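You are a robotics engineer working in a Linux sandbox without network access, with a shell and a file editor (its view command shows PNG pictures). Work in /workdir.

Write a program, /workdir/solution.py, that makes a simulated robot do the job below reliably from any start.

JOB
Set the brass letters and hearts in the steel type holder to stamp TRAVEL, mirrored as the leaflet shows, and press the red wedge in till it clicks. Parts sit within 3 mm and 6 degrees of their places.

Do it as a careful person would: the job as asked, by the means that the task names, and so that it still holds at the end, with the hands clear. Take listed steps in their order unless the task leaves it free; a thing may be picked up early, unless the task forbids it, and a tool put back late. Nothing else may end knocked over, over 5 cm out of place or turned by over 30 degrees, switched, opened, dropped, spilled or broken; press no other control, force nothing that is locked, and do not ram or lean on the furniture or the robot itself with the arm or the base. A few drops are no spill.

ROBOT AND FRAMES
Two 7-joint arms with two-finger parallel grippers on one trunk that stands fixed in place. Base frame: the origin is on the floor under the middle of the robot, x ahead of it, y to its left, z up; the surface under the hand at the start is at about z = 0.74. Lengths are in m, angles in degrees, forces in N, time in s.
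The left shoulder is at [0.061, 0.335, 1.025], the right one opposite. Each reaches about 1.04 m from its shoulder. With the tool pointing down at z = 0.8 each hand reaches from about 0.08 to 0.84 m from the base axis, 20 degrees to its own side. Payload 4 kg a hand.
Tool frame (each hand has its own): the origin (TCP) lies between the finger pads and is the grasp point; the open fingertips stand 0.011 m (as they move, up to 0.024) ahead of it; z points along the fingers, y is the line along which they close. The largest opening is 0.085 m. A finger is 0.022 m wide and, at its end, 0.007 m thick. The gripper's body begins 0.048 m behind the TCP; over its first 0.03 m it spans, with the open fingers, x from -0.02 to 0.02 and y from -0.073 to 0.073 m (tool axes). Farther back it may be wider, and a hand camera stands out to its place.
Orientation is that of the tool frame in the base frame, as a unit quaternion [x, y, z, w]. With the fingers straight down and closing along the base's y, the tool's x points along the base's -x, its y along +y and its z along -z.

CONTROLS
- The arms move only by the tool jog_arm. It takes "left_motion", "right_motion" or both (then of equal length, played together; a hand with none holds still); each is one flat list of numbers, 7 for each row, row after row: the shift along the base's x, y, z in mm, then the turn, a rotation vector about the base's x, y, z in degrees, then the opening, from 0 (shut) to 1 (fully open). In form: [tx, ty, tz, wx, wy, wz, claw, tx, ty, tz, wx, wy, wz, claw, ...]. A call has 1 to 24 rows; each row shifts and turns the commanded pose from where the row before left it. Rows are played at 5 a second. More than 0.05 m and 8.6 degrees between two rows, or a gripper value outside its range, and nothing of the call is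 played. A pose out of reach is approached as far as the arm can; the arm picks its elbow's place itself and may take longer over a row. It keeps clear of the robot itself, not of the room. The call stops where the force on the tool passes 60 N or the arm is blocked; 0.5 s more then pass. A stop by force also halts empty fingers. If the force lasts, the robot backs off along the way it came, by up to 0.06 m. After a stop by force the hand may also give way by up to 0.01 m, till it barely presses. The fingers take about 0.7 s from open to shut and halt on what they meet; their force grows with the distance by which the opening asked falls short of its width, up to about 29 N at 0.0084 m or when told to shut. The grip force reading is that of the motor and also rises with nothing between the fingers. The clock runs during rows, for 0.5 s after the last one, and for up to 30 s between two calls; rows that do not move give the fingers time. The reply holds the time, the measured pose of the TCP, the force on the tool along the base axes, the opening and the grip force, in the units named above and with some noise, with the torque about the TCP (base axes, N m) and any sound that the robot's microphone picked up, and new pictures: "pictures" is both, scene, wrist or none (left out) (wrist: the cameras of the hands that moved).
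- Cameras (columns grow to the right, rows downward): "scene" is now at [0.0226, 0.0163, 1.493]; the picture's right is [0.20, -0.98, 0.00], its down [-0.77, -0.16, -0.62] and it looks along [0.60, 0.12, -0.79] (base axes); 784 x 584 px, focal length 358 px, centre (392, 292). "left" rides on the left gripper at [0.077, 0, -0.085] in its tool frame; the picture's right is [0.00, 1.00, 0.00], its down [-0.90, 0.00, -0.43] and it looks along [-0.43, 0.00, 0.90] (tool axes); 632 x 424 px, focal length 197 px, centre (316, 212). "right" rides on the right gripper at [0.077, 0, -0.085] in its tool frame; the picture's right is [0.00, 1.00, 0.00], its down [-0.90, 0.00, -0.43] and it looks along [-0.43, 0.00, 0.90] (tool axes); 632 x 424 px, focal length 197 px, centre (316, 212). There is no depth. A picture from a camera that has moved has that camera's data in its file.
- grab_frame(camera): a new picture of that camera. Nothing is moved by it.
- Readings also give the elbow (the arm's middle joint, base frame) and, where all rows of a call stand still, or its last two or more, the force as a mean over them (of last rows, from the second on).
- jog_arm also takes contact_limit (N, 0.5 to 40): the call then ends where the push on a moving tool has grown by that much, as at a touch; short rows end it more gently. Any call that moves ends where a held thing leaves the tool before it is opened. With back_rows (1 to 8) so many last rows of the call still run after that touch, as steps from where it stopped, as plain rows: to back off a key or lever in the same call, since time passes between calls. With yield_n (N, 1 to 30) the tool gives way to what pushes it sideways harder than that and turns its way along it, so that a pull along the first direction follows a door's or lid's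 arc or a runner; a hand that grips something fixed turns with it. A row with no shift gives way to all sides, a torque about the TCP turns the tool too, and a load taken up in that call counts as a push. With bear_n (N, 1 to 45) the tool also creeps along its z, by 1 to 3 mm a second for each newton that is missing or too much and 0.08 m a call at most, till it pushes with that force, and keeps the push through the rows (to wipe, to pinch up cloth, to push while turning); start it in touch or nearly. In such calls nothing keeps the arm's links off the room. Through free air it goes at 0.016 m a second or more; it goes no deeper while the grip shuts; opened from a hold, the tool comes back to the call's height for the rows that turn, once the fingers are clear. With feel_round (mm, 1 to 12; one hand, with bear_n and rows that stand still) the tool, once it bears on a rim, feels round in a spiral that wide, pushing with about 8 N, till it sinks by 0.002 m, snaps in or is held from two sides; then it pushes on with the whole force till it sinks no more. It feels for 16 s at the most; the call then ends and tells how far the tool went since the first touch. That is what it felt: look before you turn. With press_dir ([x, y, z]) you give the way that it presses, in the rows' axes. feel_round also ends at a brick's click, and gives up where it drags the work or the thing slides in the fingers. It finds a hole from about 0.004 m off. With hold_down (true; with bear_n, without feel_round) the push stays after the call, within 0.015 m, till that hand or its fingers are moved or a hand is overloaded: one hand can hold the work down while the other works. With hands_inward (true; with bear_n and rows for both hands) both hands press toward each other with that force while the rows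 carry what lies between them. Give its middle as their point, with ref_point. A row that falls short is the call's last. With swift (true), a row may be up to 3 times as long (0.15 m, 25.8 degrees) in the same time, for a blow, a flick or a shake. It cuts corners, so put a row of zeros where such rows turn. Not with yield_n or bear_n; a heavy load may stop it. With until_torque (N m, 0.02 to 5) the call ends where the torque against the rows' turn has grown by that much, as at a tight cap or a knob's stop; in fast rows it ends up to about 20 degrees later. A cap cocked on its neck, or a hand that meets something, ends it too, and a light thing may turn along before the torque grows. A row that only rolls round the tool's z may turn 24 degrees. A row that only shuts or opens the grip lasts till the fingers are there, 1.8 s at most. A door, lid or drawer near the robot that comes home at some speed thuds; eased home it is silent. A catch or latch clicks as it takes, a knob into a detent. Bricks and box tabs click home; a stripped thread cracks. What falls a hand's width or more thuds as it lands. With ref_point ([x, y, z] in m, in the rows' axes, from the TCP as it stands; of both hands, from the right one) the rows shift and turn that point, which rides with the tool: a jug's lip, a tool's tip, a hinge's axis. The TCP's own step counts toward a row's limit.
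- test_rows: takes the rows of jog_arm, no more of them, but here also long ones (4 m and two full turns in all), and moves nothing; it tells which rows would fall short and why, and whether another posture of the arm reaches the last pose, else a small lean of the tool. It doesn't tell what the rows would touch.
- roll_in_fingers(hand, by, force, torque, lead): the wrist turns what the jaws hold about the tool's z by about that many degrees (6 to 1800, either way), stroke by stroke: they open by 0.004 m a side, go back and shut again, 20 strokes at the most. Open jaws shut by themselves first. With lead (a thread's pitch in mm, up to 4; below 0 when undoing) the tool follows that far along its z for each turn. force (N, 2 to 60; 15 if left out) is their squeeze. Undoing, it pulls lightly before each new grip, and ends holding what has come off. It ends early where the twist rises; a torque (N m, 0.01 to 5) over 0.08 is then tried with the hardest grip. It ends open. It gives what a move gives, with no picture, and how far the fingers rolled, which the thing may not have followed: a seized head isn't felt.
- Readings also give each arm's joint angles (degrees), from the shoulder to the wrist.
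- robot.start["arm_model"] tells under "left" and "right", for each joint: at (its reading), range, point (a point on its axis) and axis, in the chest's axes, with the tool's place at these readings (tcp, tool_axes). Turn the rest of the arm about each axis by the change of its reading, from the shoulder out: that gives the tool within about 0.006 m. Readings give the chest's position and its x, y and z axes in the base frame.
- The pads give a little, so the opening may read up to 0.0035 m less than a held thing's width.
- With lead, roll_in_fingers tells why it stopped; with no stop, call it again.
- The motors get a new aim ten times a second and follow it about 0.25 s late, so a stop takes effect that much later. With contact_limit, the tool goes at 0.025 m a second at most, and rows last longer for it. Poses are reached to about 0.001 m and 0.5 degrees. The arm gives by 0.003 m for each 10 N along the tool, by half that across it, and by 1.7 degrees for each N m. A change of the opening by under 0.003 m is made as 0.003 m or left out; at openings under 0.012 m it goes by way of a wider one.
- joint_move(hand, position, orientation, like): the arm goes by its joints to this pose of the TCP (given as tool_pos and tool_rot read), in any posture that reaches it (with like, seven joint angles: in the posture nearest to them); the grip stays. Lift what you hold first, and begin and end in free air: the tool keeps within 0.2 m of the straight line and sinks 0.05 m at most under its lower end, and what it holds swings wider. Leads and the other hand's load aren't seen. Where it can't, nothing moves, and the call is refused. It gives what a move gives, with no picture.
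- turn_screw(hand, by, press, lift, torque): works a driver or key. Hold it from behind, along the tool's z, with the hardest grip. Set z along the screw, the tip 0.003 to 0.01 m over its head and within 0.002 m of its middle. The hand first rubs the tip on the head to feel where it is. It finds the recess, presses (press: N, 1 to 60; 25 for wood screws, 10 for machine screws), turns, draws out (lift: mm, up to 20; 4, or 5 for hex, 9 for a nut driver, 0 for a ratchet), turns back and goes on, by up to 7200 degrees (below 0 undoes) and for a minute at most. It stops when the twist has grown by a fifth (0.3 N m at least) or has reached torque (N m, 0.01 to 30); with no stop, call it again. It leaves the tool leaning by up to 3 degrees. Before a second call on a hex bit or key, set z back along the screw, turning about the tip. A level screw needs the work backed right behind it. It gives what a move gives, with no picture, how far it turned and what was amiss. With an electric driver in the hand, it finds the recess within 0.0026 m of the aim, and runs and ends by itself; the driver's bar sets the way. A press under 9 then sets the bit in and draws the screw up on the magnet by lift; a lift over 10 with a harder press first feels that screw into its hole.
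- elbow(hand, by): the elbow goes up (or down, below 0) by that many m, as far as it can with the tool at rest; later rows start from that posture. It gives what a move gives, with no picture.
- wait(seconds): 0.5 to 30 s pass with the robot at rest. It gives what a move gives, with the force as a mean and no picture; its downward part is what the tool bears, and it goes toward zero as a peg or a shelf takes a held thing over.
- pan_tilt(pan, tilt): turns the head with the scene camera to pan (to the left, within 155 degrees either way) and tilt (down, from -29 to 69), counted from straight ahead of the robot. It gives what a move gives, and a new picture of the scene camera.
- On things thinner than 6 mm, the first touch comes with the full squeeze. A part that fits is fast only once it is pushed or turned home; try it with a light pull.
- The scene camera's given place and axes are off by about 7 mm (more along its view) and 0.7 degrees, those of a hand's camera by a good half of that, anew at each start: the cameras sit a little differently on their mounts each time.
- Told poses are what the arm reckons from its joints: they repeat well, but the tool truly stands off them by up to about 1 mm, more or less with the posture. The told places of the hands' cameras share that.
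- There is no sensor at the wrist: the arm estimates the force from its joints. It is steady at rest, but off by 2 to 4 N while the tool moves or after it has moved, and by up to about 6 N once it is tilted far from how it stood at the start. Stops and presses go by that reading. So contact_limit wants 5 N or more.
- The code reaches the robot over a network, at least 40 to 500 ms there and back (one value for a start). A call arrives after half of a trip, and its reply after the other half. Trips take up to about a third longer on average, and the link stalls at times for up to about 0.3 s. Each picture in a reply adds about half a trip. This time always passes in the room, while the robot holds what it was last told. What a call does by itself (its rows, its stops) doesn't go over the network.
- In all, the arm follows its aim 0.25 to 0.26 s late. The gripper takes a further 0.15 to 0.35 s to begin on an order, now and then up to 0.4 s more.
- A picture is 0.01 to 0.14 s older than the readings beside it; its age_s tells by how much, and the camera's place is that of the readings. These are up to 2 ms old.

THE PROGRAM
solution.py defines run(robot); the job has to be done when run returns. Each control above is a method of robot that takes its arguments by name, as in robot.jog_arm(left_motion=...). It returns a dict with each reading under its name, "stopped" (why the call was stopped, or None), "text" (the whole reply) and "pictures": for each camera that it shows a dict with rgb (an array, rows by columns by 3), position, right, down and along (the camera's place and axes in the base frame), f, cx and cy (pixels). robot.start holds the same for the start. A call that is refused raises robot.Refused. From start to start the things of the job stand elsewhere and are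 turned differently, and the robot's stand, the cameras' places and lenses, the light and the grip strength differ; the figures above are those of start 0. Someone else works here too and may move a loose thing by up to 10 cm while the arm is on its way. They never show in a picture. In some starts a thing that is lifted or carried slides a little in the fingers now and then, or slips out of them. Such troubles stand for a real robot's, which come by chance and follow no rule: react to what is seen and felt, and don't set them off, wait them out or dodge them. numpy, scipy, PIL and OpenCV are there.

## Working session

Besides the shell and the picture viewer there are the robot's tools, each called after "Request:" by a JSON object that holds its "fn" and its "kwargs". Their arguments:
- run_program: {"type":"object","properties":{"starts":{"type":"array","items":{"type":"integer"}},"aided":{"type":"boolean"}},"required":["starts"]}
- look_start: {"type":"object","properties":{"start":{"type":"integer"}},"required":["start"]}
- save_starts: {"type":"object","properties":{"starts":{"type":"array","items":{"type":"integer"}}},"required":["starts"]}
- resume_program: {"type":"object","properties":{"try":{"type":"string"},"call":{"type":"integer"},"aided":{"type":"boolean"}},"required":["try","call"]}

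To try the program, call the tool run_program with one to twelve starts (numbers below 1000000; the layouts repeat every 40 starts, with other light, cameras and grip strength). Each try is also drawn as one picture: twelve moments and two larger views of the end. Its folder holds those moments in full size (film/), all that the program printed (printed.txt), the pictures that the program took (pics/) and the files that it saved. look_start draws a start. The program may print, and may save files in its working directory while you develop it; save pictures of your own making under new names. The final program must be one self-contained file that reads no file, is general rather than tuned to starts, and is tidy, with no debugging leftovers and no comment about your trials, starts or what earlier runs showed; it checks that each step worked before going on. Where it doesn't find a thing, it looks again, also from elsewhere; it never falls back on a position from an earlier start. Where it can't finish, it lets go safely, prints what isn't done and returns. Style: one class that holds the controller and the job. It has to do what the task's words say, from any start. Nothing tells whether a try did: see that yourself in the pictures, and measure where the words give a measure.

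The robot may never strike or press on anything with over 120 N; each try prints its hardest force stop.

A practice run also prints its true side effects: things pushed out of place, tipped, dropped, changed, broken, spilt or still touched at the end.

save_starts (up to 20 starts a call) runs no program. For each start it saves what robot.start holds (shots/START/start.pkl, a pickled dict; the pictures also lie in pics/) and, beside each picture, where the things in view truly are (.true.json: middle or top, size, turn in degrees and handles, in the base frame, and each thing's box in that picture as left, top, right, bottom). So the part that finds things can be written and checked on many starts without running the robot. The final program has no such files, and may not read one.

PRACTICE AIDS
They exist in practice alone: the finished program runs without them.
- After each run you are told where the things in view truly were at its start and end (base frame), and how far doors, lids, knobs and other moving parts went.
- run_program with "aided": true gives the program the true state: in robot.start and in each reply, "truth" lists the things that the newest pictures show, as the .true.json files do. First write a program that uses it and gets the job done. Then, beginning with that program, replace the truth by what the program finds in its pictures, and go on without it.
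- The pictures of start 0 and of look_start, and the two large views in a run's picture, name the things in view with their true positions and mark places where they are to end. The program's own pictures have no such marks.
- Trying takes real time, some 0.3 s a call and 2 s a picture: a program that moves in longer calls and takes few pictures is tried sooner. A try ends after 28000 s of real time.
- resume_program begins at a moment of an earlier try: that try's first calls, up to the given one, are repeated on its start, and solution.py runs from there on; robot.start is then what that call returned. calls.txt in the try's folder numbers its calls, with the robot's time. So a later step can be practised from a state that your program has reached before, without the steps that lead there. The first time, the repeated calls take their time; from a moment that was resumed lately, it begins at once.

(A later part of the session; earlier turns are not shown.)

```bash
cd /workdir; sed -n 1,300p src/50_plan.py
```

```text
    # ---------------------------------------------------------------- room for the hand

    def box_of(self, part):
        """A part as a box: (centre, axes, size)."""
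        if part.axes is None:
            return part.centre, np.eye(3), np.array([28, 28, 24]) * MM
        return part.centre, part.axes, self.size_of(part.kind)

    def holder_boxes(self):
        if self.holder is None:
            return []
        origin, axes = self.holder
        handle = np.array([-HOLDER_SIZE[0] - HANDLE_SIZE[0], 0, HANDLE_SIZE[2]]) / 2
        return [(origin + UP * HOLDER_SIZE[2] / 2, axes, HOLDER_SIZE), (origin + axes @ handle, axes, HANDLE_SIZE)]

    def boxes(self, but=None):
        return [self.box_of(part) for part in self.parts if part is not but] + self.holder_boxes()

    @staticmethod
    def beyond(points, box):
        """How far points lie outside a box; below 0 inside it."""
        centre, axes, size = box
        excess = np.abs((points - centre) @ axes) - size / 2
        return np.linalg.norm(np.maximum(excess, 0), axis=-1) + np.minimum(excess.max(-1), 0)

    def over_holder(self, point, margin=5 * MM):
        low = np.array([*point[:2], self.table + HOLDER_SIZE[2] / 2])
        return any(self.beyond(low, box) < margin for box in self.holder_boxes())

    def crowding(self, pose, gap, boxes):
        """A cost for how near the hand comes to the table and the boxes."""
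        spheres = np.array(FINGER + PALM) * MM
        spheres[:len(FINGER), 1] += gap / 2
        spheres = np.vstack([spheres, spheres * (1, -1, 1, 1)])
        points, radii = pose[0] + spheres[:, :3] @ pose[1].T, spheres[:, 3]
        room = [(points[:, 2] - radii).min() - self.table] + [(self.beyond(points, box) - radii).min() for box in boxes]
        return np.sum((np.maximum(3 * MM - np.array(room), 0) / (1.3 * MM)) ** 2)

    def burden(self, hand, pose):
        """A cost for how awkward a pose is, and how far it takes the hand into what may be tall things."""
        strain = self.strain(hand, pose)
        return strain + 12 * np.log1p(self.intrusion(pose) / (30 * MM)) if np.isfinite(strain) else strain

    def intrusion(self, pose):
        """How deep the hand dips into the room that tall things may fill, summed over its spheres."""
        spheres = np.array(PALM + [(0, 16, 12, 14)]) * MM
        spheres = np.unique(np.vstack([spheres, spheres * (1, -1, 1, 1)]), axis=0)
        around = np.array([(1, 0, -0.5), (-1, 0, -0.5), (0, 1, -0.5), (0, -1, -0.5)])[:, None] * spheres[:, 3:]
        points = pose[0] + spheres[:, :3] @ pose[1].T + around
        depth = self.height_at(points) - np.maximum(points[..., 2] - self.table, 60 * MM)
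        return np.maximum(depth, 0).max(0).sum()

    # ---------------------------------------------------------------- getting about

    def park(self, hand):
        """Takes a hand up and out to its own side."""
        if hand not in self.parked:
            side = np.sign(self.arms[hand].shoulder[1])
            position, axes = self.aim[hand]
            back = np.array([min(position[0], 0.45), np.clip(position[1], -0.3, 0.3), max(position[2], self.table + 0.2)])
            rest = np.array([0.33, 0.52 * side, self.table + 0.26])
            first = (position + UP * max(0.0, self.table + CRUISE - position[2]), axes)
            self.follow(hand, [first, (back, self.tool_axes(self.yaw_and_lean(axes)[0])), (rest, self.tool_axes(70 * side))])
            self.parked.add(hand)

    def route(self, hand, waypoints):
        poses, start, roll = [], self.aim[hand], self.state[f"{hand}_joint angles"][6]
        for goal in waypoints:
            if np.linalg.norm(goal[0] - start[0]) > 0.2 * MM or self.angle_between(goal[1], start[1]) > 0.2:
                poses += self.turning_line(hand, start, goal, roll, 30 * MM if self.held else 45 * MM)
                roll = self.wrap(roll + self.posture(hand, *goal)[2] - self.posture(hand, *start)[2])
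            start = goal
        return poses

    def follow(self, hand, waypoints, **options):
        """Goes through the waypoints. Where the wrist runs into its stop, it is turned back for another try."""
        for _ in range(3):
            if self.play(hand, self.route(hand, waypoints), **options):
                return True
            roll = self.state[f"{hand}_joint angles"][6]
            if self.state["stopped"] or abs(roll) < 170:
                break
            position, axes = self.aim[hand]
            position = np.array([*position[:2], max(position[2], self.table + CRUISE)])
            yaw = self.yaw_and_lean(axes)[0] + 100 * np.sign(roll) * self.arms[hand].sense
            self.move(hand, (position, axes))
            self.move(hand, (position, self.tool_axes(yaw)))
            waypoints = waypoints[-2:]
        return False

    def travel(self, hand, goal, **options):
        """Takes a hand to a pose over the tops of the parts, round or over what may be tall."""
        for other in HANDS:
            if other != hand:
                self.park(other)
        self.parked.discard(hand)
        routes = []
        for height, cost in ((CRUISE, 0), (0.17, 30 * MM)):
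            first, last = ((np.array([*pose[0][:2], max(pose[0][2], self.table + height)]), pose[1])
                           for pose in (self.aim[hand], goal))
            open_ground = np.array([np.clip(min(first[0][0], last[0][0]) - 0.08, 0.4, 0.55),
                                    np.clip(last[0][1], -0.15, 0.15), self.table + max(height, 0.11)])
            routes += [([first, last, goal], cost),
                       ([first, (open_ground, first[1]), (open_ground, last[1]), last, goal], cost + 10 * MM)]
        route, _ = min(routes, key=lambda entry: entry[1] + max(map(self.intrusion, self.route(hand, entry[0])), default=0))
        arrived = self.follow(hand, route, rest=2, **options)
        if not arrived and not self.dropped():
            self.unreached.append((hand, goal))
        return arrived

    def settle(self, hand, pose):
        """Takes out what is left of the error after a move."""
        for _ in range(3):
            miss = pose[0] - self.pose(hand)[0]
            if np.linalg.norm(miss[:2]) < 0.3 * MM:
                return
            self.play(hand, [(self.aim[hand][0] + miss, pose[1])], rest=1)

    # ---------------------------------------------------------------- looking

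    def viewpoint(self, hand, points, eyes, near, turning=True):
        """The easiest pose, like the pose near, with the camera at one of the eyes and all the points in its picture."""
        outward = self.unit((np.mean(points, 0) - self.arms[hand].shoulder) * (1, 1, 0))
        attitudes = [near[1]]
        if turning:
            attitudes += [self.tool_axes(yaw, lean * np.cross(outward, UP))
                          for yaw in range(0, 360, 15) for lean in (0, 10, 20, 32)]
        best, least = None, np.inf
        for axes in attitudes:
            for eye, cost in eyes:
                position = eye - axes @ CAMERA_MOUNT
                local = (points - eye) @ axes @ CAMERA_AXES
                slopes = local[:, :2] / np.maximum(local[:, 2:], 1e-3)
                cost += self.angle_between(axes, near[1]) / 60 + self.apart(position, near[0]) / 0.15 + 8 * (1 + axes[2, 2])
                low = position[2] + FINGER_REACH * axes[2, 2] < self.table + 48 * MM
                if cost < least and not low and np.all((slopes > (-1.4, -0.93)) & (slopes < (1.4, 0.04))):
                    depth = self.intrusion((position, axes))
                    cost += self.strain(hand, (position, axes)) + depth / (4 * MM)
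                    if cost < least and depth < 20 * MM:
                        best, least = (position, axes), cost
        return best

    def look(self, hand, points, eyes, near=None, turning=True):
        """A picture of the points from one of the eyes, or None. What it shows of the parts is noted."""
        for _ in range(3):
            pose = self.viewpoint(hand, points, eyes, near or self.aim[hand], turning)
            if pose is None or self.dropped():
                break
            if self.travel(hand, pose, gap=None if self.held else 40 * MM):
                return self.snapshot(hand)
        return None

    def snapshot(self, camera):
        return self.develop(camera, self.robot.grab_frame(camera=camera)["pictures"][camera])

    def eyes_over(self, hand, point, heights=(0.165, 0.19, 0.22)):
        """Places for the camera above a point, each with a cost: the nearer to straight above it, the better."""
        inward = self.unit((self.arms[hand].shoulder - point) * (1, 1, 0))
        return [(np.array([*point[:2], self.table + height]) + back * inward, back / 0.05 + (height - heights[0]) / 0.03)
                for back in (0, 0.04, 0.08, 0.13) for height in heights]

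    def look_at(self, hand, point, eyes=None, near=None):
        view = self.look(hand, point + CORNERS * 36 * MM, eyes or self.eyes_over(hand, point), near)
        if view:
            self.note_parts(view)
        return view

    def hand_for(self, point):
        """The hand to look at a point with: the one that is out already, unless the other is much better placed."""
        spans = {hand: self.apart(point, self.arms[hand].shoulder) for hand in HANDS}
        return min(HANDS, key=lambda hand: spans[hand] + 0.12 * (hand in self.parked or spans[hand] > 0.72))

    def shows(self, view, part):
        """Whether a picture has the colour of a part at its place."""
        mask = view.redness > RED if part.kind == "wedge" else view.brassiness > BRASS
        return self.flatten(view, mask, self.lattice((part.centre, np.eye(3)), (7 * MM, 7 * MM), MM)).mean() > 0.2

    def plain(self, view, point):
        """Whether a hand's picture would show a part at this point well."""
        return self.readable(view, point) and self.in_sight(view, point + CORNERS * 26 * MM).all()

    def note(self, parts):
        """Puts newly seen parts on the list, in place of what was there."""
        self.parts = parts + [old for old in self.parts if all(
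            self.apart(old.centre, new.centre) > (22 * MM if old.axes is None else 12 * MM) for new in parts)]
        self.map_heights()

    def note_parts(self, view):
        """Brings the list of parts and leads up to date with a hand's picture."""
        places = [part.centre for part in self.parts if part.kind != "wedge" and not self.over_holder(part.centre)]
        view.read = [part for part in self.read_types(view, places)
                     if self.on_table(part.centre) and not self.over_holder(part.centre)]
        self.note(view.read)
        before = self.parts
        self.parts = [part for part in before
                      if not self.plain(view, part.centre) or part.axes is not None and self.shows(view, part)]
        for lead in self.spot_parts(view):
            if self.plain(view, lead.centre):
                lead.visits = max((old.visits for old in before if old.axes is None
                                   and self.apart(old.centre, lead.centre) < 20 * MM), default=0)
                self.parts = [old for old in self.parts
                              if old.axes is not None or self.apart(old.centre, lead.centre) > 15 * MM] + [lead]
        self.unsearched = [spot for spot in self.unsearched if not self.plain(view, spot)]

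    def survey(self):
        """With the arms out of the way, notes the leads that the scene picture gives."""
        for hand in HANDS:
            self.park(hand)
        self.scene = self.snapshot("scene")
        self.mark_bare(self.scene)
        return self.read_scene()

    def read_scene(self):
        leads = self.spot_parts(self.scene)
        self.parts += [lead for lead in leads if not self.over_holder(lead.centre, 12 * MM)
                       and all(self.apart(lead.centre, part.centre) > 22 * MM for part in self.parts)]
        self.bound_heights()
        return leads + [part for part in self.parts if part.axes is not None]

    def feel_table(self, hand):
        """Finds the table's height with the shut fingertips."""
        spot = self.free_spots(self.holder[0])[0]
        above = (spot + UP * (SHUT_REACH + 14 * MM), self.tool_axes(self.yaw_and_lean(self.aim[hand][1])[0]))
        if self.travel(hand, above, gap=0.0):
            self.shift(hand, -28 * MM * UP, step=2 * MM, contact_limit=6)
            if self.state["stopped"] and abs(self.pose(hand)[0][2] - SHUT_REACH - self.table) > 1.5 * MM:
                self.table = self.pose(hand)[0][2] - SHUT_REACH
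            self.shift(hand, 30 * MM * UP)

    def calibrate(self, hand):
        """Finds how a hand's camera sits on its mount, from views of the same types with the wrist turned round."""
        easy = np.array([0.5, 0.3 * self.arms[hand].shoulder[1], 0.0])
        loose = [part.centre for part in self.parts if part.kind != "wedge" and not self.over_holder(part.centre)]
        views = []
        for target in sorted(loose, key=lambda point: self.apart(point, easy))[:5]:
            yaw = self.yaw_and_lean(self.aim[hand][1])[0]
            sense = self.arms[hand].sense * (1 if self.state[f"{hand}_joint angles"][6] > 0 else -1)
            for turn, aside, height in ((0, 0, 0.165), (90, 0.07, 0.165), (180, 0, 0.23), (180, -0.07, 0.165),
                                        (270, 0, 0.165)):
                near = (target, self.tool_axes(yaw + sense * turn))
                view = self.look_at(hand, target, self.eyes_over(hand, target + aside * near[1][:, 1], (height,)), near)
                if view and view.read:
                    views.append(view)
                    target = min((part.centre for part in view.read), key=lambda point: self.apart(point, target))
                elif turn == 0:
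                    break
            if len(views) >= 4 and self.solve_mount(hand, views):
                self.calibrated.add(hand)
                self.parts = [part for part in self.parts if part.view.camera != hand or part.axes is None]
                for view in views:
                    self.place_camera(view, self.mount[hand])
                    self.note_parts(view)
                return
        raise Unfinished(f"the {hand} camera could not be checked")

    def solve_mount(self, hand, views):
        """Sets the mount that makes the views agree on the places of the types. Tells whether there is one."""
        marks, tracks = [], []
        for view in views:
            self.place_camera(view, self.mount[hand])
            for part in view.read:
                face = part.centre + UP * TYPE_HEIGHT / 2
                same = [index for index, (kind, place) in enumerate(marks)
                        if kind == part.kind and self.apart(place, face) < 28 * MM]
                marks += [] if same else [(part.kind, face)]
                tracks.append((view, self.project(view, face), same[0] if same else len(marks) - 1))

        def misfit(unknowns):
            errors = []
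            for view, pixel, index in tracks:
                self.place_camera(view, unknowns[:6])
                errors += [*(self.cast(view, pixel, marks[index][1][2]) - marks[index][1])[:2] / MM
                           - unknowns[6 + 2 * index:8 + 2 * index]]
            return np.concatenate([errors, unknowns[:6] * (0.03, 0.03, 0.03, 0.4, 0.4, 0.4)])

        fit = least_squares(misfit, np.zeros(6 + 2 * len(marks)), loss="soft_l1", f_scale=0.4)
        sound = len(tracks) - len(marks) >= 5 and np.percentile(np.abs(fit.fun[:-6]), 85) < 0.6
        if sound:
            self.mount[hand] = fit.x[:6]
        return sound

    def ready(self, hand):
        """The hand, once its camera has been checked."""
        if not self.calibrated:
            self.feel_table(hand)
        if hand not in self.calibrated:
            self.calibrate(hand)
        return hand

    # ---------------------------------------------------------------- finding the holder and the parts

    def move_holder(self, pose):
        """Notes a new pose of the holder, which takes along what is in it."""
        for part in self.known():
            if self.over_holder(part.centre, 0):
                part.centre, part.axes = self.compose(pose, self.relative(self.holder, (part.centre, part.axes)))
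        self.holder = pose
        self.map_heights()
```

```bash
cd /workdir; sed -n 301,600p src/50_plan.py
```

```text
    def view_holder(self, hand, guess, reach, heights=(0.165, 0.21, 0.25)):
        """Looks at the whole holder and notes its pose. Gives the picture, or None if the holder isn't there."""
        for _ in range(3):
            points = guess[0] + UP * HOLDER_SIZE[2] + (CORNERS * (HOLDER_SIZE + 2 * reach) * (1, 1, 0)) @ guess[1].T
            eyes = [(eye + along * guess[1][:, 0], cost) for along in (-0.02, 0, 0.02)
                    for eye, cost in self.eyes_over(hand, guess[0], heights)]
            view = self.look(hand, points, eyes)
            pose, clarity = self.fit_holder(view, guess, (0.1, reach)) if view else (None, 0)
            if clarity < HOLDER_CLARITY:
                break
            if np.all(np.abs(self.relative(guess, pose)[0]) < reach - MM):
                self.move_holder(pose)
                return view
            guess = pose
        return None

    def find_holder(self):
        """Finds the holder in the scene picture, and then from close by."""
        first = self.holder is None
        for attempt in range(4):
            if attempt:
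                self.turn_head(attempt)
            for guess in self.spot_holders(self.survey()):
                if first:
                    self.holder = guess
                    self.bound_heights()
                view = self.view_holder(self.ready(self.hand_for(guess[0])), guess, 30 * MM)
                if view and first:
                    self.mount["scene"][:3] = (self.holder[0] - guess[0]) @ self.scene.axes / MM
                    self.place_camera(self.scene, self.mount["scene"])
                    self.parts = self.known()
                    self.read_scene()
                if view:
                    return view
        raise Unfinished("the holder was not found")

    def turn_head(self, attempt):
        pan, tilt = self.robot.start["head pan, tilt"]
        self.state = self.robot.pan_tilt(pan=pan + 12 * (-1) ** attempt * (attempt % 3), tilt=min(tilt + 4, 65))

    def in_line(self):
        """The known parts in the channel, from the handle on, each with its pose in the holder."""
        placed = [(part, *self.relative(self.holder, (part.centre, part.axes))) for part in self.known()]
        inside = [entry for entry in placed if np.all(np.abs(entry[1][:2]) < CHANNEL_MOUTH / 2)]
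        return sorted(inside, key=lambda entry: entry[1][0])

    def place_of(self, index):
        """The pose in the holder of the part with this number, the wedge being the last."""
        sizes = [self.size_of(kind) for kind in (LINE + ("wedge",))[:index + 1]]
        along = sum(size[0] for size in sizes) - sizes[-1][0] / 2 - CHANNEL_LENGTH / 2
        return np.array([along, 0.0, CHANNEL_FLOOR + sizes[-1][2] / 2]), np.eye(3)

    def read_line(self, hand):
        """Looks at the holder and counts the types that stand right, from the handle on."""
        for heights in ((0.165, 0.21, 0.25), (0.2, 0.24)):
            view = self.view_holder(hand, self.holder, 10 * MM, heights) or self.find_holder()
            plane = (self.holder[0] + UP * (CHANNEL_FLOOR + TYPE_HEIGHT), self.holder[1])
            self.note(self.read_plane(view, plane, (CHANNEL_LENGTH / 2, 4 * MM)))
            self.note_parts(view)
            if not any(part.kind is None and self.over_holder(part.centre) for part in self.parts):
                break
        right = [part.kind == kind and self.angle_between(axes, np.eye(3)) < 12 and abs(centre[1]) < 3.5 * MM
                 for (part, centre, axes), kind in zip(self.in_line(), LINE)]
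        self.count = (right + [False]).index(False)
        return view

    def examine(self, lead, kind):
        """Looks at a lead from above and, unless that settles it, from the sides to see how it lies."""
        lead.visits += 1
        hand = self.ready(self.hand_for(lead.centre))
        centre, outlines, fits = lead.centre, [], []
        for turn in (None, 45, 225, 135, 315):
            eyes = None
            if turn is not None:
                level = fits[0].axes[:, np.abs(fits[0].axes[2]).argmin()]
                slant = self.turn(UP, turn + self.heading(level) % 90)[:, 0]
                eyes = [(np.array([*centre[:2], self.table + height]) + span * slant, cost)
                        for span, height, cost in ((0.13, 0.16, 0), (0.1, 0.16, 1), (0.12, 0.2, 2))]
            view = self.look_at(hand, centre, eyes)
            outline = view and self.outline(view, kind, centre)
            if outline:
                outlines.append(outline)
                fits = self.lying_fits(outlines, kind, centre)
                centre = fits[0].centre
            if not fits or fits[0].match < -2.2 or any(self.apart(part.centre, centre) < 8 * MM for part in self.known()):
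                return
            part = (self.judge_wedge if kind == "wedge" else self.judge_type)(fits, outlines, turn == 315)
            if part:
                return self.note([part])

    def judge_wedge(self, fits, outlines, last):
        """The wedge, once its outlines tell which end is the thin one."""
        best = fits[0]
        rival = next((fit for fit in fits if np.abs(fit.axes[:, 0] @ best.axes[:, 0]) < 0.7
                      or fit.axes[:, 2] @ best.axes[:, 2] < 0.7), None)
        clear = last or rival is None or rival.match < 1.35 * best.match
        return best if len(outlines) >= 3 and best.match > -1.2 and clear else None

    def judge_type(self, fits, outlines, last):
        """The type with its sign found on one of its sides; in the end, with the sign on the side least seen."""
        box = fits[0]
        if len(outlines) < 3 or box.match < -1.5:
            return None
        read, unseen = [], []
        for axis, sign in itertools.product(range(3), (1, -1)):
            normal, edge = sign * box.axes[:, axis], box.axes[:, 0 if axis else 1]
            face = (box.centre + normal * self.size_of(box.kind)[axis] / 2, np.array([edge, np.cross(normal, edge), normal]).T)
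            facing = [normal @ self.unit(outline.view.position - face[0]) for outline in outlines]
            unseen.append((max(facing), face[1]))
            for outline, share in zip(outlines, facing):
                read += self.read_plane(outline.view, face, (2 * MM, 2 * MM)) if share > 0.3 else []
        if read:
            best = max(read, key=lambda part: part.match)
            kind, axes = best.kind, box.axes @ np.round(box.axes.T @ best.axes)
        elif last and box.kind in self.last_seen:
            kind, axes = box.kind, min(unseen, key=lambda entry: entry[0])[1]
        else:
            return None
        return self.fit_outline(outlines, kind, (box.centre, axes))

    def known(self):
        return [part for part in self.parts if part.axes is not None]

    def wanted(self):
        return (LINE + ("wedge",))[self.count]

    def find(self, kind):
        """A loose part of this kind with its pose, after a search for all of them that the line still needs."""
        for attempt in range(4):
            if attempt:
                self.turn_head(attempt)
                self.survey()
            expected = np.array([*self.last_seen.get(kind, self.holder[0])[:2], self.table + TYPE_HEIGHT / 2])
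            radius = 0.1 * attempt + 0.13 * (kind in self.last_seen)
            self.unsearched = [spot for spot in self.lattice((expected, np.eye(3)), (radius, radius), 0.04).reshape(-1, 3)
                               if self.apart(spot, expected) < radius and self.height_at(spot[None])[0] < 60 * MM
                               and self.on_table(spot)]
            for _ in range(30):
                standing = [entry[0] for entry in self.in_line()[:self.count]]
                loose = [part for part in self.known() if part.kind == kind and all(part is not other for other in standing)]
                if loose and (attempt > 1 or len(loose) >= LINE[self.count:].count(kind)):
                    return min(loose, key=lambda part: self.apart(part.centre, self.holder[0]) - self.over_holder(part.centre))
                leads = [part for part in self.parts if part.axes is None and (part.kind == "wedge") == (kind == "wedge")
                         and part.visits <= attempt and self.apart(part.centre, self.holder[0]) < 0.45 + 0.05 * attempt]
                lead = min(leads, key=lambda part: self.apart(part.centre, expected), default=None)
                self.unsearched.sort(key=lambda spot: self.apart(spot, expected))
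                if lead and (not self.unsearched or self.apart(lead.centre, expected) < radius + 0.1):
                    self.examine(lead, kind)
                elif self.unsearched:
                    spot = self.unsearched.pop(0)
                    self.look_at(self.ready(self.hand_for(spot)), spot)
                else:
                    break
        raise Unfinished(f"the {kind} was not found")

    def confirm(self, part, plan):
        """The part as the hand that is to take it sees it just before, or None if it isn't as it was."""
        self.ready(plan.hand)
        self.last_seen[part.kind] = part.centre
        view = self.look_at(plan.hand, part.centre, near=plan.pose)
        if view is None:
            return None
        self.parts = [other for other in self.parts if self.apart(other.centre, part.centre) > 12 * MM]
        seen = []
        if part.kind != "wedge" and part.axes[2, 2] > 0.9:
            face = (part.centre + part.axes[:, 2] * TYPE_HEIGHT / 2, part.axes)
            seen = [again for again in self.read_plane(view, face, (10 * MM, 10 * MM)) if again.kind == part.kind]
        elif outline := self.outline(view, part.kind, part.centre):
            again = self.fit_outline([outline], part.kind, (part.centre, part.axes))
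            seen = [again] if again.match > -1.2 and self.apart(again.centre, part.centre) < 4 * MM else []
        if not seen:
            return self.note_parts(view)
        self.note(seen[:1])
        return seen[0]

    # ---------------------------------------------------------------- planning a move

    def free_spots(self, near, but=None):
        """Places on the table with room all round that both hands reach well, the best first."""
        points = self.lattice((np.array([0.5, 0.0, self.table]), np.eye(3)), (0.12, 0.24), 0.02).reshape(-1, 3)
        room = np.minimum(np.min([self.beyond(points, box) for box in self.boxes(but)], 0), 0.08)
        edge = self.height_at(points, ndimage.maximum_filter(self.heights, 11))
        cost = (((0.08 - room) / 0.02) ** 2 + edge / 0.05 + np.abs(points[:, 1]) / 0.1
                + np.abs(points[:, 0] - 0.48) / 0.1 + np.linalg.norm((points - near)[:, :2], axis=1) / 0.3)
        spots = []
        for point in points[np.argsort(cost)]:
            if len(spots) < 3 and all(self.apart(point, other) > 0.06 for other in spots):
                spots.append(point)
        return spots

    def grip_on(self, part, hand, closing, tilt, tip, boxes):
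        """A grip with the fingertips' middle at tip, leaned about the line along which the fingers close."""
        axes = self.turn(closing, tilt) @ np.array([np.cross(closing, -UP), closing, -UP]).T
        pose = (tip - FINGER_REACH * axes[:, 2], axes)
        width = np.abs(closing @ part.axes) @ self.size_of(part.kind)
        grip = SimpleNamespace(part=part, hand=hand, pose=pose, width=width, cost=self.burden(hand, pose), goal=None,
                               seat=self.seat_of(part, pose), opening=width + 13 * MM)
        if np.isfinite(grip.cost):
            cost, grip.opening = min((self.crowding(pose, width + play * MM, boxes) + extra, width + play * MM)
                                     for play, extra in ((13, 0), (9, 0.5), (6, 2)))
            grip.cost += cost + 0.5 * self.crowding(pose, width - 6 * MM, boxes) + 0.5 * (hand in self.parked)
        return grip

    def seat_of(self, part, pose):
        """The pose that a part has in the hand once the fingers have shut on it and squared it."""
        centre, axes = self.relative(pose, (part.centre, part.axes))
        across = axes[:, np.abs(axes[1]).argmax()]
        return centre * (1, 0, 1), Rotation.from_rotvec(np.cross(across, (0, np.sign(across[1]), 0))).as_matrix() @ axes

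    def tool_for(self, seat, pose):
        """The tool's pose that brings a part with this seat in the hand to a pose."""
        axes = pose[1] @ seat[1].T
        return pose[0] - axes @ seat[0], axes

    def plan(self, part, hands=HANDS):
        """The best next move for a part: into the holder, or else to a free spot, nearer to upright if it can be."""
        boxes = [box for box in self.boxes(part) if self.apart(box[0], part.centre) < 0.35]
        height = np.abs(part.axes[2]) @ self.size_of(part.kind)
        level = [self.unit(axis * (1, 1, 0)) for axis in part.axes.T if abs(axis[2]) < 0.6]
        closings = [sign * axis for axis in level for sign in (1, -1)]
        plans = []
        if part.axes[2, 2] > 0.98:
            plans = self.insertions(part, hands, closings, height, boxes)
        elif np.abs(part.axes[2]).max() > 0.98:
            plans = self.tippings(part, hands, closings, height, boxes)
        if min((plan.cost for plan in plans), default=np.inf) > DETOUR:
            plans += self.removals(part, hands, closings, height, boxes)
        return min((plan for plan in plans if plan.cost < 80), key=lambda plan: plan.cost, default=None)

    def insertions(self, part, hands, closings, height, boxes):
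        grips = []
        place = self.compose(self.holder, self.place_of(self.count))
        forward = self.unit(part.axes[:, 0] * (1, 1, 0))
        for hand, closing, tilt in itertools.product(hands, closings, (0, 6, -6, 12, -12, 18, -18)):
            if abs(closing @ part.axes[:, 1]) > 0.9:
                # The fingers stay above the rim, and flush with the side that meets the line.
                backward_lean = max(0.0, self.turn(closing, tilt)[:, 2] @ -forward)
                offset = FINGER_HALF_WIDTH - self.size_of(part.kind)[0] / 2 + MM + 8 * MM * backward_lean
                rise = HOLDER_SIZE[2] - CHANNEL_FLOOR + 1.5 * MM + FINGER_HALF_WIDTH * abs(np.sin(np.radians(tilt)))
                tip = part.centre + offset * forward + (rise - height / 2) * UP
                grips.append(self.grip_on(part, hand, closing, tilt, tip, boxes))
                pose = self.tool_for(grips[-1].seat, place)
                grips[-1].cost += self.burden(hand, pose) + abs(tilt) / 8
        return grips

    def with_goal(self, grips, goals):
        """Gives each of the best grips its best goal: a free spot, with one of the attitudes goals(grip)."""
        grips = sorted((grip for grip in grips if np.isfinite(grip.cost)), key=lambda grip: grip.cost)[:8]
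        if grips:
            spots, boxes = self.free_spots(grips[0].part.centre, grips[0].part), self.boxes(grips[0].part)
        for grip in grips:
            least = np.inf
            for rank, spot in enumerate(spots):
                for axes in goals(grip):
                    goal = (spot - UP * (self.shape_of(grip.part.kind) @ axes[2]).min(), axes)
                    pose = self.tool_for(grip.seat, goal)
                    cost = rank / 2 + self.burden(grip.hand, pose) + self.angle_between(pose[1], grip.pose[1]) / 180
                    if cost < least and (cost := cost + self.crowding(pose, grip.opening, boxes)) < least:
                        least, grip.goal = cost, goal
            grip.cost += least
        return grips

    def tippings(self, part, hands, closings, height, boxes):
        grips = []
        for hand, closing, tilt in itertools.product(hands, closings, (55, -55, 35, -35)):
            roll = self.turn(closing, -90 * np.sign(tilt))
            if (roll @ part.axes)[2, 2] > part.axes[2, 2] + 0.5:
                rise = max(2.5 * MM + FINGER_HALF_WIDTH * abs(np.sin(np.radians(tilt))) - height / 2, 0)
                grips.append(self.grip_on(part, hand, closing, tilt, part.centre + rise * UP + 1.5 * MM * roll[2], boxes))
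                grips[-1].rolled = roll @ grips[-1].pose[1] @ grips[-1].seat[1]
        return self.with_goal(grips, lambda grip: [self.turn(UP, yaw) @ grip.rolled for yaw in range(0, 360, 20)])

    def removals(self, part, hands, closings, height, boxes):
        grips = []
        for hand, closing, tilt, offset, depth in itertools.product(hands, closings, (0, 12, -12, 25, -25),
                                                                    (0, 5, -5, 9, -9), (11.5, 7, 4.5)):
            rise = height / 2 - depth * MM + 0.7 * FINGER_HALF_WIDTH * abs(np.sin(np.radians(tilt)))
            grips.append(self.grip_on(part, hand, closing, tilt,
                                      part.centre + offset * MM * np.cross(closing, UP) + rise * UP, boxes))
            grips[-1].cost += DETOUR + abs(tilt) / 12 + (offset / 6) ** 2 + ((11.5 - depth) / 3) ** 2
        if abs(part.axes[2, 2]) > 0.9:
            turn = self.heading(self.holder[1][:, 1]) - self.heading(part.axes[:, 1])
        else:
            turn = 90 - self.heading(part.axes[:, 2])
        return self.with_goal(grips, lambda grip: [self.turn(UP, turn + half) @ grip.pose[1] @ grip.seat[1]
                                                   for half in (0, 180)])
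```

```bash
cd /workdir; cat src/60_job.py; cat dev.py; cat build.py; cat lg.sh; cat edit.py; cat sv.py crop.py
```

```text
    # ---------------------------------------------------------------- handling

    def dropped(self):
        """Whether the fingers have lost the part that they were carrying."""
        return self.held is not None and self.state[f"{self.held.hand}_finger_gap"] < 10 * MM

    def take(self, grip):
        """Picks a part up. Tells whether the hand has it."""
        hand, (position, axes) = grip.hand, grip.pose
        above = (position + 26 * MM * UP, axes)
        if not self.travel(hand, above, gap=grip.opening):
            return False
        self.settle(hand, above)
        self.shift(hand, (position[2] - self.pose(hand)[0][2]) * UP, step=5 * MM, contact_limit=8)
        if self.pose(hand)[0][2] > position[2] + 2 * MM:
            self.unreached.append((hand, grip.pose))
        else:
            self.settle(hand, grip.pose)
            self.play(hand, [], gap=0.0, rest=2)
            self.held = grip
            self.parts = [part for part in self.parts if part is not grip.part]
            grip.seat = self.seat_of(grip.part, (self.pose(hand)[0], axes))
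            if not self.dropped() and self.state[f"{hand}_finger_gap"] < grip.width + 3 * MM:
                self.shift(hand, 30 * MM * UP, step=10 * MM)
                if not self.dropped():
                    return True
        self.let_go(grip)
        return False

    def let_go(self, grip):
        """Opens the fingers, draws them up, and leaves a lead to the part that was in them."""
        if self.held:
            centre = self.compose(self.pose(grip.hand), grip.seat)[0]
            centre[2] = self.table + TYPE_HEIGHT / 2
            self.parts.append(self.new_part("wedge" if grip.part.kind == "wedge" else None, centre, view=grip.part.view))
            self.last_seen[grip.part.kind] = centre
        self.held = None
        self.play(grip.hand, [], gap=min(grip.opening, grip.width + 9 * MM), rest=1)
        self.shift(grip.hand, 28 * MM * UP, step=10 * MM)

    def put_down(self, goal):
        """Sets the held part on the table at a pose, or turned from it if the arm doesn't get there."""
        grip = self.held
        for turn in (0, 40, -40, 90, -90, 180):
            position, axes = self.tool_for(grip.seat, (goal[0], self.turn(UP, turn) @ goal[1]))
            if turn and self.burden(grip.hand, (position, axes)) + self.crowding((position, axes), 0, self.boxes()) > 8:
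                continue
            if self.travel(grip.hand, (position + 14 * MM * UP, axes)) or self.dropped():
                break
        if not self.dropped():
            self.shift(grip.hand, (position[2] - 2.5 * MM - self.pose(grip.hand)[0][2]) * UP, step=3 * MM, contact_limit=6)
        self.let_go(grip)

    def set_aside(self):
        """Puts the held part down on a free spot, to be taken afresh."""
        grip = self.held
        if self.dropped():
            return self.let_go(grip)
        position, axes = self.compose(self.pose(grip.hand), grip.seat)
        self.put_down((self.free_spots(position)[0] - UP * (self.shape_of(grip.part.kind) @ axes[2]).min(), axes))

    def insert(self):
        """Brings the held part over the holder, takes a last look, and sets it in its place."""
        grip, hand = self.held, self.held.hand
        place = self.place_of(self.count)
        end = np.sign(place[0][0]) * HOLDER_SIZE[0] / 2
        stretch = np.array([(end * share, side * HOLDER_SIZE[1] / 2, HOLDER_SIZE[2])
                            for share in (1.05, -0.25) for side in (-1, 1)])
        near = self.tool_for(grip.seat, self.compose(self.holder, place))
        eyes = [(self.holder[0] + self.holder[1] @ (along, 0, height), (height - 0.17) / 0.02)
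                for along in np.arange(-0.2, 0.2, 0.01) for height in (0.15, 0.17, 0.19, 0.21)
                if height - (near[1] @ CAMERA_MOUNT)[2] > CRUISE - 8 * MM]
        view = self.look(hand, self.holder[0] + stretch @ self.holder[1].T, eyes, near, turning=False)
        pose, clarity = self.fit_holder(view, self.holder, (7 * MM, 7 * MM)) if view else (None, 0)
        if clarity > HOLDER_CLARITY:
            self.move_holder(pose)
            if self.lower_in(place):
                return self.let_go(grip)
        self.set_aside()

    def lower_in(self, place):
        """Lowers the held part into the channel and slides it up to the line. Tells whether it went in."""
        grip, hand = self.held, self.held.hand
        forward = self.holder[1][:, 0]
        wedge = grip.part.kind == "wedge"
        position, axes = self.tool_for(grip.seat, self.compose(self.holder, place))
        above = (position + (0.5 if wedge else 3) * MM * forward + 28 * MM * UP, axes)
        if not self.travel(hand, above) or self.dropped():
            return False
        self.settle(hand, above)
        self.shift(hand, (position[2] - 0.3 * MM - self.pose(hand)[0][2]) * UP, step=3 * MM, contact_limit=8)
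        self.report("down", position)
        reached = self.pose(hand)[0]
        if reached[2] > position[2] + 6 * MM:
            self.shift(hand, 30 * MM * UP, step=10 * MM)
            return False
        if not wedge:
            left = (position - 0.8 * MM * forward - reached) @ forward
            self.shift(hand, (reached[2] + 0.3 * MM - self.aim[hand][0][2]) * UP)
            self.shift(hand, left * forward, step=MM, rest=1)
            self.report("slid", position)
        return True

    def point_at(self, hand, tip):
        """Brings the shut fingertips, pointing down and set along the line, to a point. Gives the hand, or None."""
        options = []
        for other, sign, tilt in itertools.product(sorted(self.calibrated), (1, -1), (0, 5, -5, 10, -10)):
            closing = sign * self.holder[1][:, 1]
            axes = self.turn(closing, tilt) @ np.array([np.cross(closing, -UP), closing, -UP]).T
            pose = (tip - SHUT_REACH * axes[:, 2], axes)
            cost = self.burden(other, pose) + abs(tilt) / 3 + (other != hand)
            options.append((cost + self.angle_between(axes, self.aim[other][1]) / 180, other, pose))
        _, hand, pose = min(options, key=lambda option: option[0])
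        if not self.travel(hand, pose, gap=0.0):
            return None
        self.settle(hand, pose)
        return hand

    def close_up(self, hand):
        """Pushes the line up to the handle's end if there is a gap in it. Tells whether it did."""
        if self.count == 0 or len(self.in_line()) > self.count:
            return False
        part, centre, _ = self.in_line()[-1]
        slack = centre[0] - self.place_of(self.count - 1)[0][0]
        behind = centre[0] + self.size_of(part.kind)[0] / 2 + FINGER_HALF_WIDTH + 4 * MM
        tip = self.holder[0] + self.holder[1] @ (behind, 0, HOLDER_SIZE[2] + 4 * MM)
        if slack < 1.8 * MM or any(lead.axes is None and self.over_holder(lead.centre) for lead in self.parts):
            return False
        hand = self.point_at(hand, tip + 18 * MM * UP)
        if hand:
            if self.shift(hand, -18 * MM * UP, step=4 * MM, contact_limit=6):
                self.shift(hand, -(slack + 5 * MM) * self.holder[1][:, 0], step=2 * MM, rest=1)
                self.shift(hand, 4 * MM * self.holder[1][:, 0])
            self.shift(hand, 25 * MM * UP)
        return True

    def press_wedge(self, hand):
        """Presses the wedge down with the shut fingertips till it clicks."""
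        place = self.compose(self.holder, self.place_of(len(LINE)))[0]
        hand = self.point_at(hand, place + 5 * MM * self.holder[1][:, 0] + UP * (WEDGE_SIZE[2] / 2 + 14 * MM))
        if hand:
            above = self.aim[hand]
            self.shift(hand, -16 * MM * UP, step=2 * MM, contact_limit=6)
            self.pressing = True
            for _ in range(20):
                if self.clicked or self.force(hand)[2] > 53 or not self.shift(hand, -2.5 * MM * UP, rest=2):
                    break
                self.report("press", above[0])
            self.move(hand, above, step=8 * MM)
            self.pressing = False

    # ---------------------------------------------------------------- the job

    def advance(self):
        """Makes one move with the part that is next in turn."""
        part = self.find(self.wanted())
        plan = self.plan(part)
        if plan is None:
            raise Unfinished(f"no hand can take the {part.kind}")
        part = self.confirm(part, plan)
        plan = part and self.plan(part, [plan.hand])
        self.report("plan", plan)
        if not plan or not self.take(plan):
            return
        if plan.goal:
            self.put_down(plan.goal)
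            return
        self.clicked = False
        self.insert()
        view = self.read_line(plan.hand)
        self.report("line", view)
        if self.close_up(plan.hand):
            self.report("line", self.read_line(plan.hand))
        elif part.kind == "wedge":
            place = self.compose(self.holder, self.place_of(len(LINE)))
            if self.shows(view, self.new_part("wedge", place[0] + UP * WEDGE_SIZE[2] / 2)):
                self.press_wedge(plan.hand)
                self.report("line", self.read_line(plan.hand))

    def report(self, what, value):
        pass

    def run(self):
        try:
            self.find_holder()
            for _ in range(60):
                self.advance()
                if self.clicked and self.count == len(LINE):
                    print("TRAVEL is set, and the wedge has clicked.")
                    break
        except (Unfinished, self.robot.Refused) as trouble:
            print(f"Not finished: {trouble}.")
            if self.held:
                self.set_aside()
        for hand in HANDS:
            self.park(hand)


def run(robot):
    TypeSetter(robot).run()


import pickle,time,traceback
class Dev(TypeSetter):
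    def __init__(s,robot):
        s.log=open('log.txt','w'); s.views=[]; s.truth=[]; s.t0=time.process_time()
        super().__init__(robot)
    def say(s,*a):
        print(('%6.1f '%s.state['time_s']+' '.join(map(str,a))).replace('np.float64',''),file=s.log,flush=True)
    def snapshot(s,camera):
        r=s.robot.grab_frame(camera=camera); s.truth=r.get('truth',[])
        v=s.develop(camera,r['pictures'][camera]); v.n=len(s.views)
        s.views.append(dict(camera=camera,pic=r['pictures'][camera],truth=s.truth,mount=s.mount[camera].copy(),pose=None if camera=='scene' else s.pose(camera),held=s.held and (s.held.part.kind,s.held.seat),holder=s.holder,count=s.count,parts=[(p.kind,p.centre,p.axes) for p in s.parts],heights=None if s.heights is None else s.heights.astype(np.float16)))
        import inspect
        if len(s.views)>170: raise Unfinished('dev limit')
        s.say('  pic',v.n,camera,[f.function for f in inspect.stack()[1:6] if f.function not in('look','run','advance')])
        return v
    def play(s,hand,poses,gap=None,rest=0,**o):
        poses=list(poses); ok=super().play(hand,poses,gap,rest,**o)
        t=s.state['text']; heard=t[t.index('heard'):][:40].split('\n')[0] if 'heard' in t else ''
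        if (not ok and 'contact_limit' not in o) or heard or (s.state['stopped'] and 'contact_limit' not in o): s.say('  !! play',hand,ok,s.state['stopped'],heard,poses and np.round((s.pose(hand)[0]-poses[-1][0])/MM,1),s.state[hand+'_joint angles'],s.state[hand+'_finger_gap'])
        return ok
    def true(s,kind,c):
        T=[t for t in s.truth if {'heart':'brass heart','wedge':'locking wedge','holder':'steel type holder'}.get(kind,'letter %s type'%kind.lower())==t['name']]
        return min(T,key=lambda t:np.linalg.norm(c-t['centre'])) if T else None
    def err(s,p):
        t=s.true(p.kind,p.centre)
        return '' if not t else ('err',np.round((p.centre-t['centre'])/MM,1).tolist(),round(s.wrap(s.heading(p.axes[:,0])-t['yaw']),1),'tilt',t['tilt'])
    def solve_mount(s,hand,sights):
        r=super().solve_mount(hand,sights); s.say('mount',hand,r,sum(len(v.read) for v in sights),s.mount[hand].round(2)); return r
    def feel_table(s,hand):
        super().feel_table(hand); s.say('table',s.table,round(s.pose(hand)[0][2]-.03-SHUT_REACH,4))
    def close_up(s,hand):
        r=super().close_up(hand)
        if r: s.say('!! CLOSED UP')
        return r
    def fit_holder(s,view,guess,reach):
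        p,q=super().fit_holder(view,guess,reach); t=s.true('holder',p[0]); d=s.relative(guess,p)
        s.say('  holder q %.3f'%q,'moved',(d[0][:2]/MM).round(1),round(s.heading(d[1][:,0]),1),t and ('err',(((p[0]-.0385*p[1][:,0]-t['centre'])@p[1])[:2]/MM).round(1).tolist(),round(s.wrap(s.heading(p[1][:,0])-t['yaw']),1)) or ''); return p,q
    def judge_type(s,fits,sights,last):
        r=super().judge_type(fits,sights,last); b=fits[0]
        s.say('  type',len(sights),b.centre.round(3),b.axes[2].round(2),round(b.match,2),r and (r.kind,r.axes[:,2].round(2),round(r.match,2),s.err(r))); return r
    def let_go(s,g):
        if s.dropped(): s.say('!! LOST',g.part.kind,s.pose(g.hand)[0].round(3))
        super().let_go(g)
    def judge_wedge(s,fits,sights,last):
        r=super().judge_wedge(fits,sights,last); b=fits[0]; riv=next((f for f in fits if abs(f.axes[:,0]@b.axes[:,0])<.7 or f.axes[:,2]@b.axes[:,2]<.7),b)
        s.say('  wedge',len(sights),b.axes[:,2].round(2),round(b.match,2),riv.axes[:,2].round(1),round(riv.match,2),bool(r)); return r
    def set_aside(s):
        s.say('!! ASIDE'); super().set_aside()
    def take(s,g):
        r=super().take(g)
        if not r: s.say('!! TAKE FAILED',s.state['stopped'],s.state[g.hand+'_finger_gap'])
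        return r
    def report(s,what,v):
        h=s.held and s.held.hand
        if what=='plan':
            if not v: return s.say('!! no plan/confirm')
            y,l=s.yaw_and_lean(v.pose[1]); s.say('PLAN',v.part.kind,v.hand,'goal' if v.goal else 'insert',v.part.centre.round(3),'cost %.1f yaw %.0f lean %.0f open %.0f'%(v.cost,y,np.linalg.norm(l),v.opening/MM),'match %.2f'%v.part.match,s.err(v.part),'cpu %.0f'%(time.process_time()-s.t0))
        elif what=='seat': s.say('  seat',None if v is None else (((v[0]-s.held.seat[0])/MM).round(1),s.rotation_vector(v[1]@s.held.seat[1].T).round(1)))
        elif what in('down','slid'): s.say('  '+what,((s.pose(h)[0]-v)@s.holder[1]/MM).round(1),s.force(h),s.state['stopped'] and 'STOP')
        elif what=='press':
            h=[k for k in HANDS if k not in s.parked][0]; s.say('  press',((s.pose(h)[0]-v)@s.holder[1]/MM).round(1),s.force(h),s.clicked)
        elif what=='line': s.say('LINE',s.count,' '.join('%s(%.1f,%.1f,%.0f)'%(p.kind,(c[0]-s.place_of(min(i,8))[0][0])/MM,c[1]/MM,s.heading(a[:,0])) for i,(p,c,a) in enumerate(s.in_line())))
def run(robot):
    d=Dev(robot)
    try: d.run()
    except Exception: print(traceback.format_exc()[-900:]); d.say(traceback.format_exc())
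    pickle.dump(d.views,open('views.pkl','wb'))
    print('pics',len(d.views),'cpu',round(time.process_time()-d.t0))
import glob,sys
def source(): return ''.join(open(f).read() for f in sorted(glob.glob('/workdir/src/*.py')))
def module():
    import types; m=types.ModuleType('sol'); s=source(); open('/workdir/tmp/sol.py','w').write(s); exec(compile(s,'/workdir/tmp/sol.py','exec'),m.__dict__); return m
def bare(m):
    import numpy as np
    b=m.TypeSetter.__new__(m.TypeSetter); b.mount={k:np.zeros(6) for k in('left','right','scene')}; b.table=.74; b.signs={}; b.stencils=b.make_stencils(); return b
if __name__=='__main__':
    s=source()
    for f in sys.argv[1:]: s+=open(f).read()
    open('/workdir/solution.py','w').write(s); compile(s,'s','exec'); print(len(s.splitlines()),'lines')
#!/bin/bash
# lg.sh RUNPREFIX : digest of notable log lines
for d in runs/$1*; do echo "== $d: $(cat $d/printed.txt | tr '\n' ' ' | cut -c1-200)"; grep -E "!!|mount|Trace|Error|goal| type | wedge [3-9]|q 0\.0" $d/log.txt | grep -v "heard: snap" | cut -c1-${2:-150}; grep LINE $d/log.txt | tail -1 | cut -c1-200; done
def sub(f,a,b,n=1):
    s=open(f).read(); assert s.count(a)>=1,(f,a); open(f,'w').write(s.replace(a,b,n))
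def between(f,a,b,new):
    s=open(f).read(); i=s.index(a); j=s.index(b,i) if b else len(s); open(f,'w').write(s[:i]+new+s[j:])
H,M,V,P,J=['/workdir/src/%s.py'%n for n in('10_head','30_motion','40_vision','50_plan','60_job')]
# sv.py run crop|full ids...   : montage of logged views
import sys,pickle,numpy as np,cv2
from PIL import Image
V=pickle.load(open(f'runs/{sys.argv[1]}/views.pkl','rb')); ims=[]
for i in map(int,sys.argv[3:]):
    a=V[i]['pic']['rgb']
    if sys.argv[2]=='crop': a=cv2.resize(np.clip(a[205:315,266:366][::-1,::-1]*1.4,0,255).astype(np.uint8),None,fx=3.5,fy=3.5,interpolation=cv2.INTER_CUBIC)
    elif V[i]['camera']=='scene': a=a[80:504,76:708]
    else: a=a[::-1,::-1]
    a=a.copy(); cv2.putText(a,str(i),(4,18),0,.6,(255,0,255),2); ims.append(a)
c=min(len(ims),5 if sys.argv[2]=='crop' else 2 if len(ims)<5 else 3)
while len(ims)%c: ims.append(ims[0]*0)
Image.fromarray(np.vstack([np.hstack(ims[i:i+c]) for i in range(0,len(ims),c)])).save('tmp/a.png')
# crop.py run x y z ids... : zoomed crops round a point
import sys,pickle,numpy as np,cv2,build
from PIL import Image
m=build.module(); b=build.bare(m); V=pickle.load(open(f'runs/{sys.argv[1]}/views.pkl','rb')); p=np.array(list(map(float,sys.argv[2:5]))); A=[];B=[]
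for i in map(int,sys.argv[5:]):
    k=V[i]; b.mount[k['camera']]=k['mount']; v=b.develop(k['camera'],k['pic']); c=b.project(v,p)
    f=lambda a:cv2.resize(cv2.getRectSubPix(a,(80,80),tuple(c)),None,fx=3.3,fy=3.3,interpolation=cv2.INTER_CUBIC)
    a=f(np.clip(v.rgb*1.4,0,255).astype(np.uint8)); cv2.putText(a,str(i),(4,18),0,.6,(255,0,255),2); A.append(a)
    B.append(f(np.dstack([np.clip(v.gold,0,255),np.clip(v.gold,0,255),np.clip(v.brassiness>m.BRASS,0,1)*90]).astype(np.uint8)))
Image.fromarray(np.vstack([np.hstack(A),np.hstack(B)])).save('tmp/a.png')
```

```bash
cd /workdir; ls runs | tail -30; grep -n "" runs/015_start43/log.txt | sed -n 75,125p | cut -c1-190
```

```text
002_start1
004_start1
005_start1
006_start1
007_start1
008_start1
009_start1
010_start1
011_start1
011_start43
012_start43
012_start52
013_start43
014_start2
014_start43
014_start5
015_start10
015_start16
015_start2
015_start21
015_start43
015_start7
75: 346.3 LINE 5 heart(-0.4,-0.1,1) L(-0.2,-0.4,-0) E(-0.1,-0.5,-0) V(-0.2,-0.4,1) A(-0.1,-0.6,1)
76: 350.0   pic 37 left ['look_at', 'confirm']
77: 350.0 PLAN R left insert [0.623 0.052 0.752] cost 0.0 yaw 180 lean 0 open 35 match 0.99 ('err', [-0.0, -0.0, -0.5], (1.0), 'tilt', 0) cpu 18
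78: 367.1   pic 38 left ['insert']
79: 367.1   holder q 0.152 moved [ 1.5 -0.8] 0.3 ('err', [1.2, -0.5], (0.3))
80: 373.9   down [2.7 0.6 0.1] [ 0.6  0.4 -0.4] None
81: 376.8   slid [-1.2  0.5  0.4] [-0.2  0.2 -0.5] None
82: 384.1   pic 39 left ['view_holder', 'read_line']
83: 384.1   holder q 0.189 moved [-1.2  0.4] -0.2 ('err', [-0.0, 0.0], (0.1))
84: 384.1 LINE 6 heart(-0.5,0.1,1) L(-0.3,-0.2,-0) E(-0.2,-0.3,-0) V(-0.3,-0.3,0) A(-0.2,-0.5,0) R(0.8,-0.0,1)
85: 395.6   pic 40 right ['look_at', 'confirm']
86: 395.6 PLAN T right goal [ 0.494 -0.311  0.752] cost 12.9 yaw -177 lean 25 open 29 match 0.99 ('err', [0.4, -0.6, -0.5], (0.1), 'tilt', 0) cpu 20
87: 422.4   pic 41 right ['look_at', 'examine', 'find']
88: 427.0   pic 42 right ['look_at', 'confirm']
89: 427.0 PLAN T right insert [0.46  0.    0.752] cost 1.5 yaw -90 lean 12 open 35 match 0.98 ('err', [0.9, 0.1, -0.5], (-0.3), 'tilt', 0) cpu 21
90: 439.9   !! play right False stopped in row 13 (right hand): the held thing left the tool; the commanded pose is now the measured one  [-49.4  18.2  -9.1] [18.9, 48.8, -30.2, 79.7, 25.9, 
91: 439.9 !! ASIDE
92: 439.9 !! LOST T [ 0.511 -0.009  0.834]
93: 445.0   pic 43 right ['view_holder', 'read_line']
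94: 445.0   holder q 0.203 moved [-0.3  0.4] 0.1 ('err', [-0.3, 0.3], (0.2))
95: 445.0 LINE 6 heart(-0.4,0.6,-0) L(-0.2,0.2,-0) E(-0.2,0.0,-0) V(-0.3,0.0,-0) A(-0.3,-0.3,0) R(0.7,0.1,1)
96: 448.6   pic 44 right ['look_at', 'examine', 'find']
97: 448.6   type 1 [ 0.509 -0.002  0.748] [-1.  0.  0.] -0.68 None
98: 451.5   pic 45 right ['look_at', 'examine', 'find']
99: 451.5   type 2 [ 0.509 -0.002  0.748] [-1.  0.  0.] -0.6 None
100: 455.1   pic 46 right ['look_at', 'examine', 'find']
101: 455.1   type 3 [ 0.509 -0.002  0.748] [-1.  0.  0.] -0.67 None
102: 460.0   pic 47 right ['look_at', 'examine', 'find']
103: 460.0   type 4 [ 0.509 -0.002  0.748] [-1.  0.  0.] -0.64 None
104: 463.8   pic 48 right ['look_at', 'examine', 'find']
105: 463.8   type 5 [ 0.509 -0.002  0.748] [-1.  0.  0.] -0.65 ('T', array([ 0.,  0., -1.]), (-1.48), ('err', [0.9, 0.0, 0.1], (-9.3), 'tilt', 90))
106: 469.2   pic 49 right ['look_at', 'confirm']
107: 469.2 !! no plan/confirm
108: 471.8   pic 50 right ['look_at', 'examine', 'find']
109: 471.8   type 1 [ 0.509 -0.002  0.748] [-1.  0.  0.] -0.71 None
110: 475.0   pic 51 right ['look_at', 'examine', 'find']
111: 475.0   type 2 [ 0.509 -0.002  0.748] [-1.  0.  0.] -0.64 None
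112: 478.9   pic 52 right ['look_at', 'examine', 'find']
113: 478.9   type 3 [ 0.509 -0.003  0.748] [-1.  0.  0.] -0.63 None
114: 482.5   pic 53 right ['look_at', 'examine', 'find']
115: 482.5   type 4 [ 0.509 -0.002  0.748] [-1.  0.  0.] -0.77 None
116: 487.9   pic 54 right ['look_at', 'examine', 'find']
117: 487.9   type 5 [ 0.509 -0.002  0.748] [-1.  0.  0.] -0.76 ('T', array([ 0.,  0., -1.]), (-1.41), ('err', [0.8, -0.2, 0.1], (-9.4), 'tilt', 90))
118: 493.6   pic 55 right ['look_at', 'confirm']
119: 493.6 !! no plan/confirm
120: 496.3   pic 56 right ['look_at', 'examine', 'find']
121: 496.3   type 1 [ 0.509 -0.003  0.748] [-1.  0.  0.] -0.8 None
122: 499.4   pic 57 right ['look_at', 'examine', 'find']
123: 499.4   type 2 [ 0.509 -0.002  0.748] [-1.  0.  0.] -0.73 None
124: 503.2   pic 58 right ['look_at', 'examine', 'find']
125: 503.2   type 3 [ 0.509 -0.002  0.748] [-1.  0.  0.] -0.68 None
```

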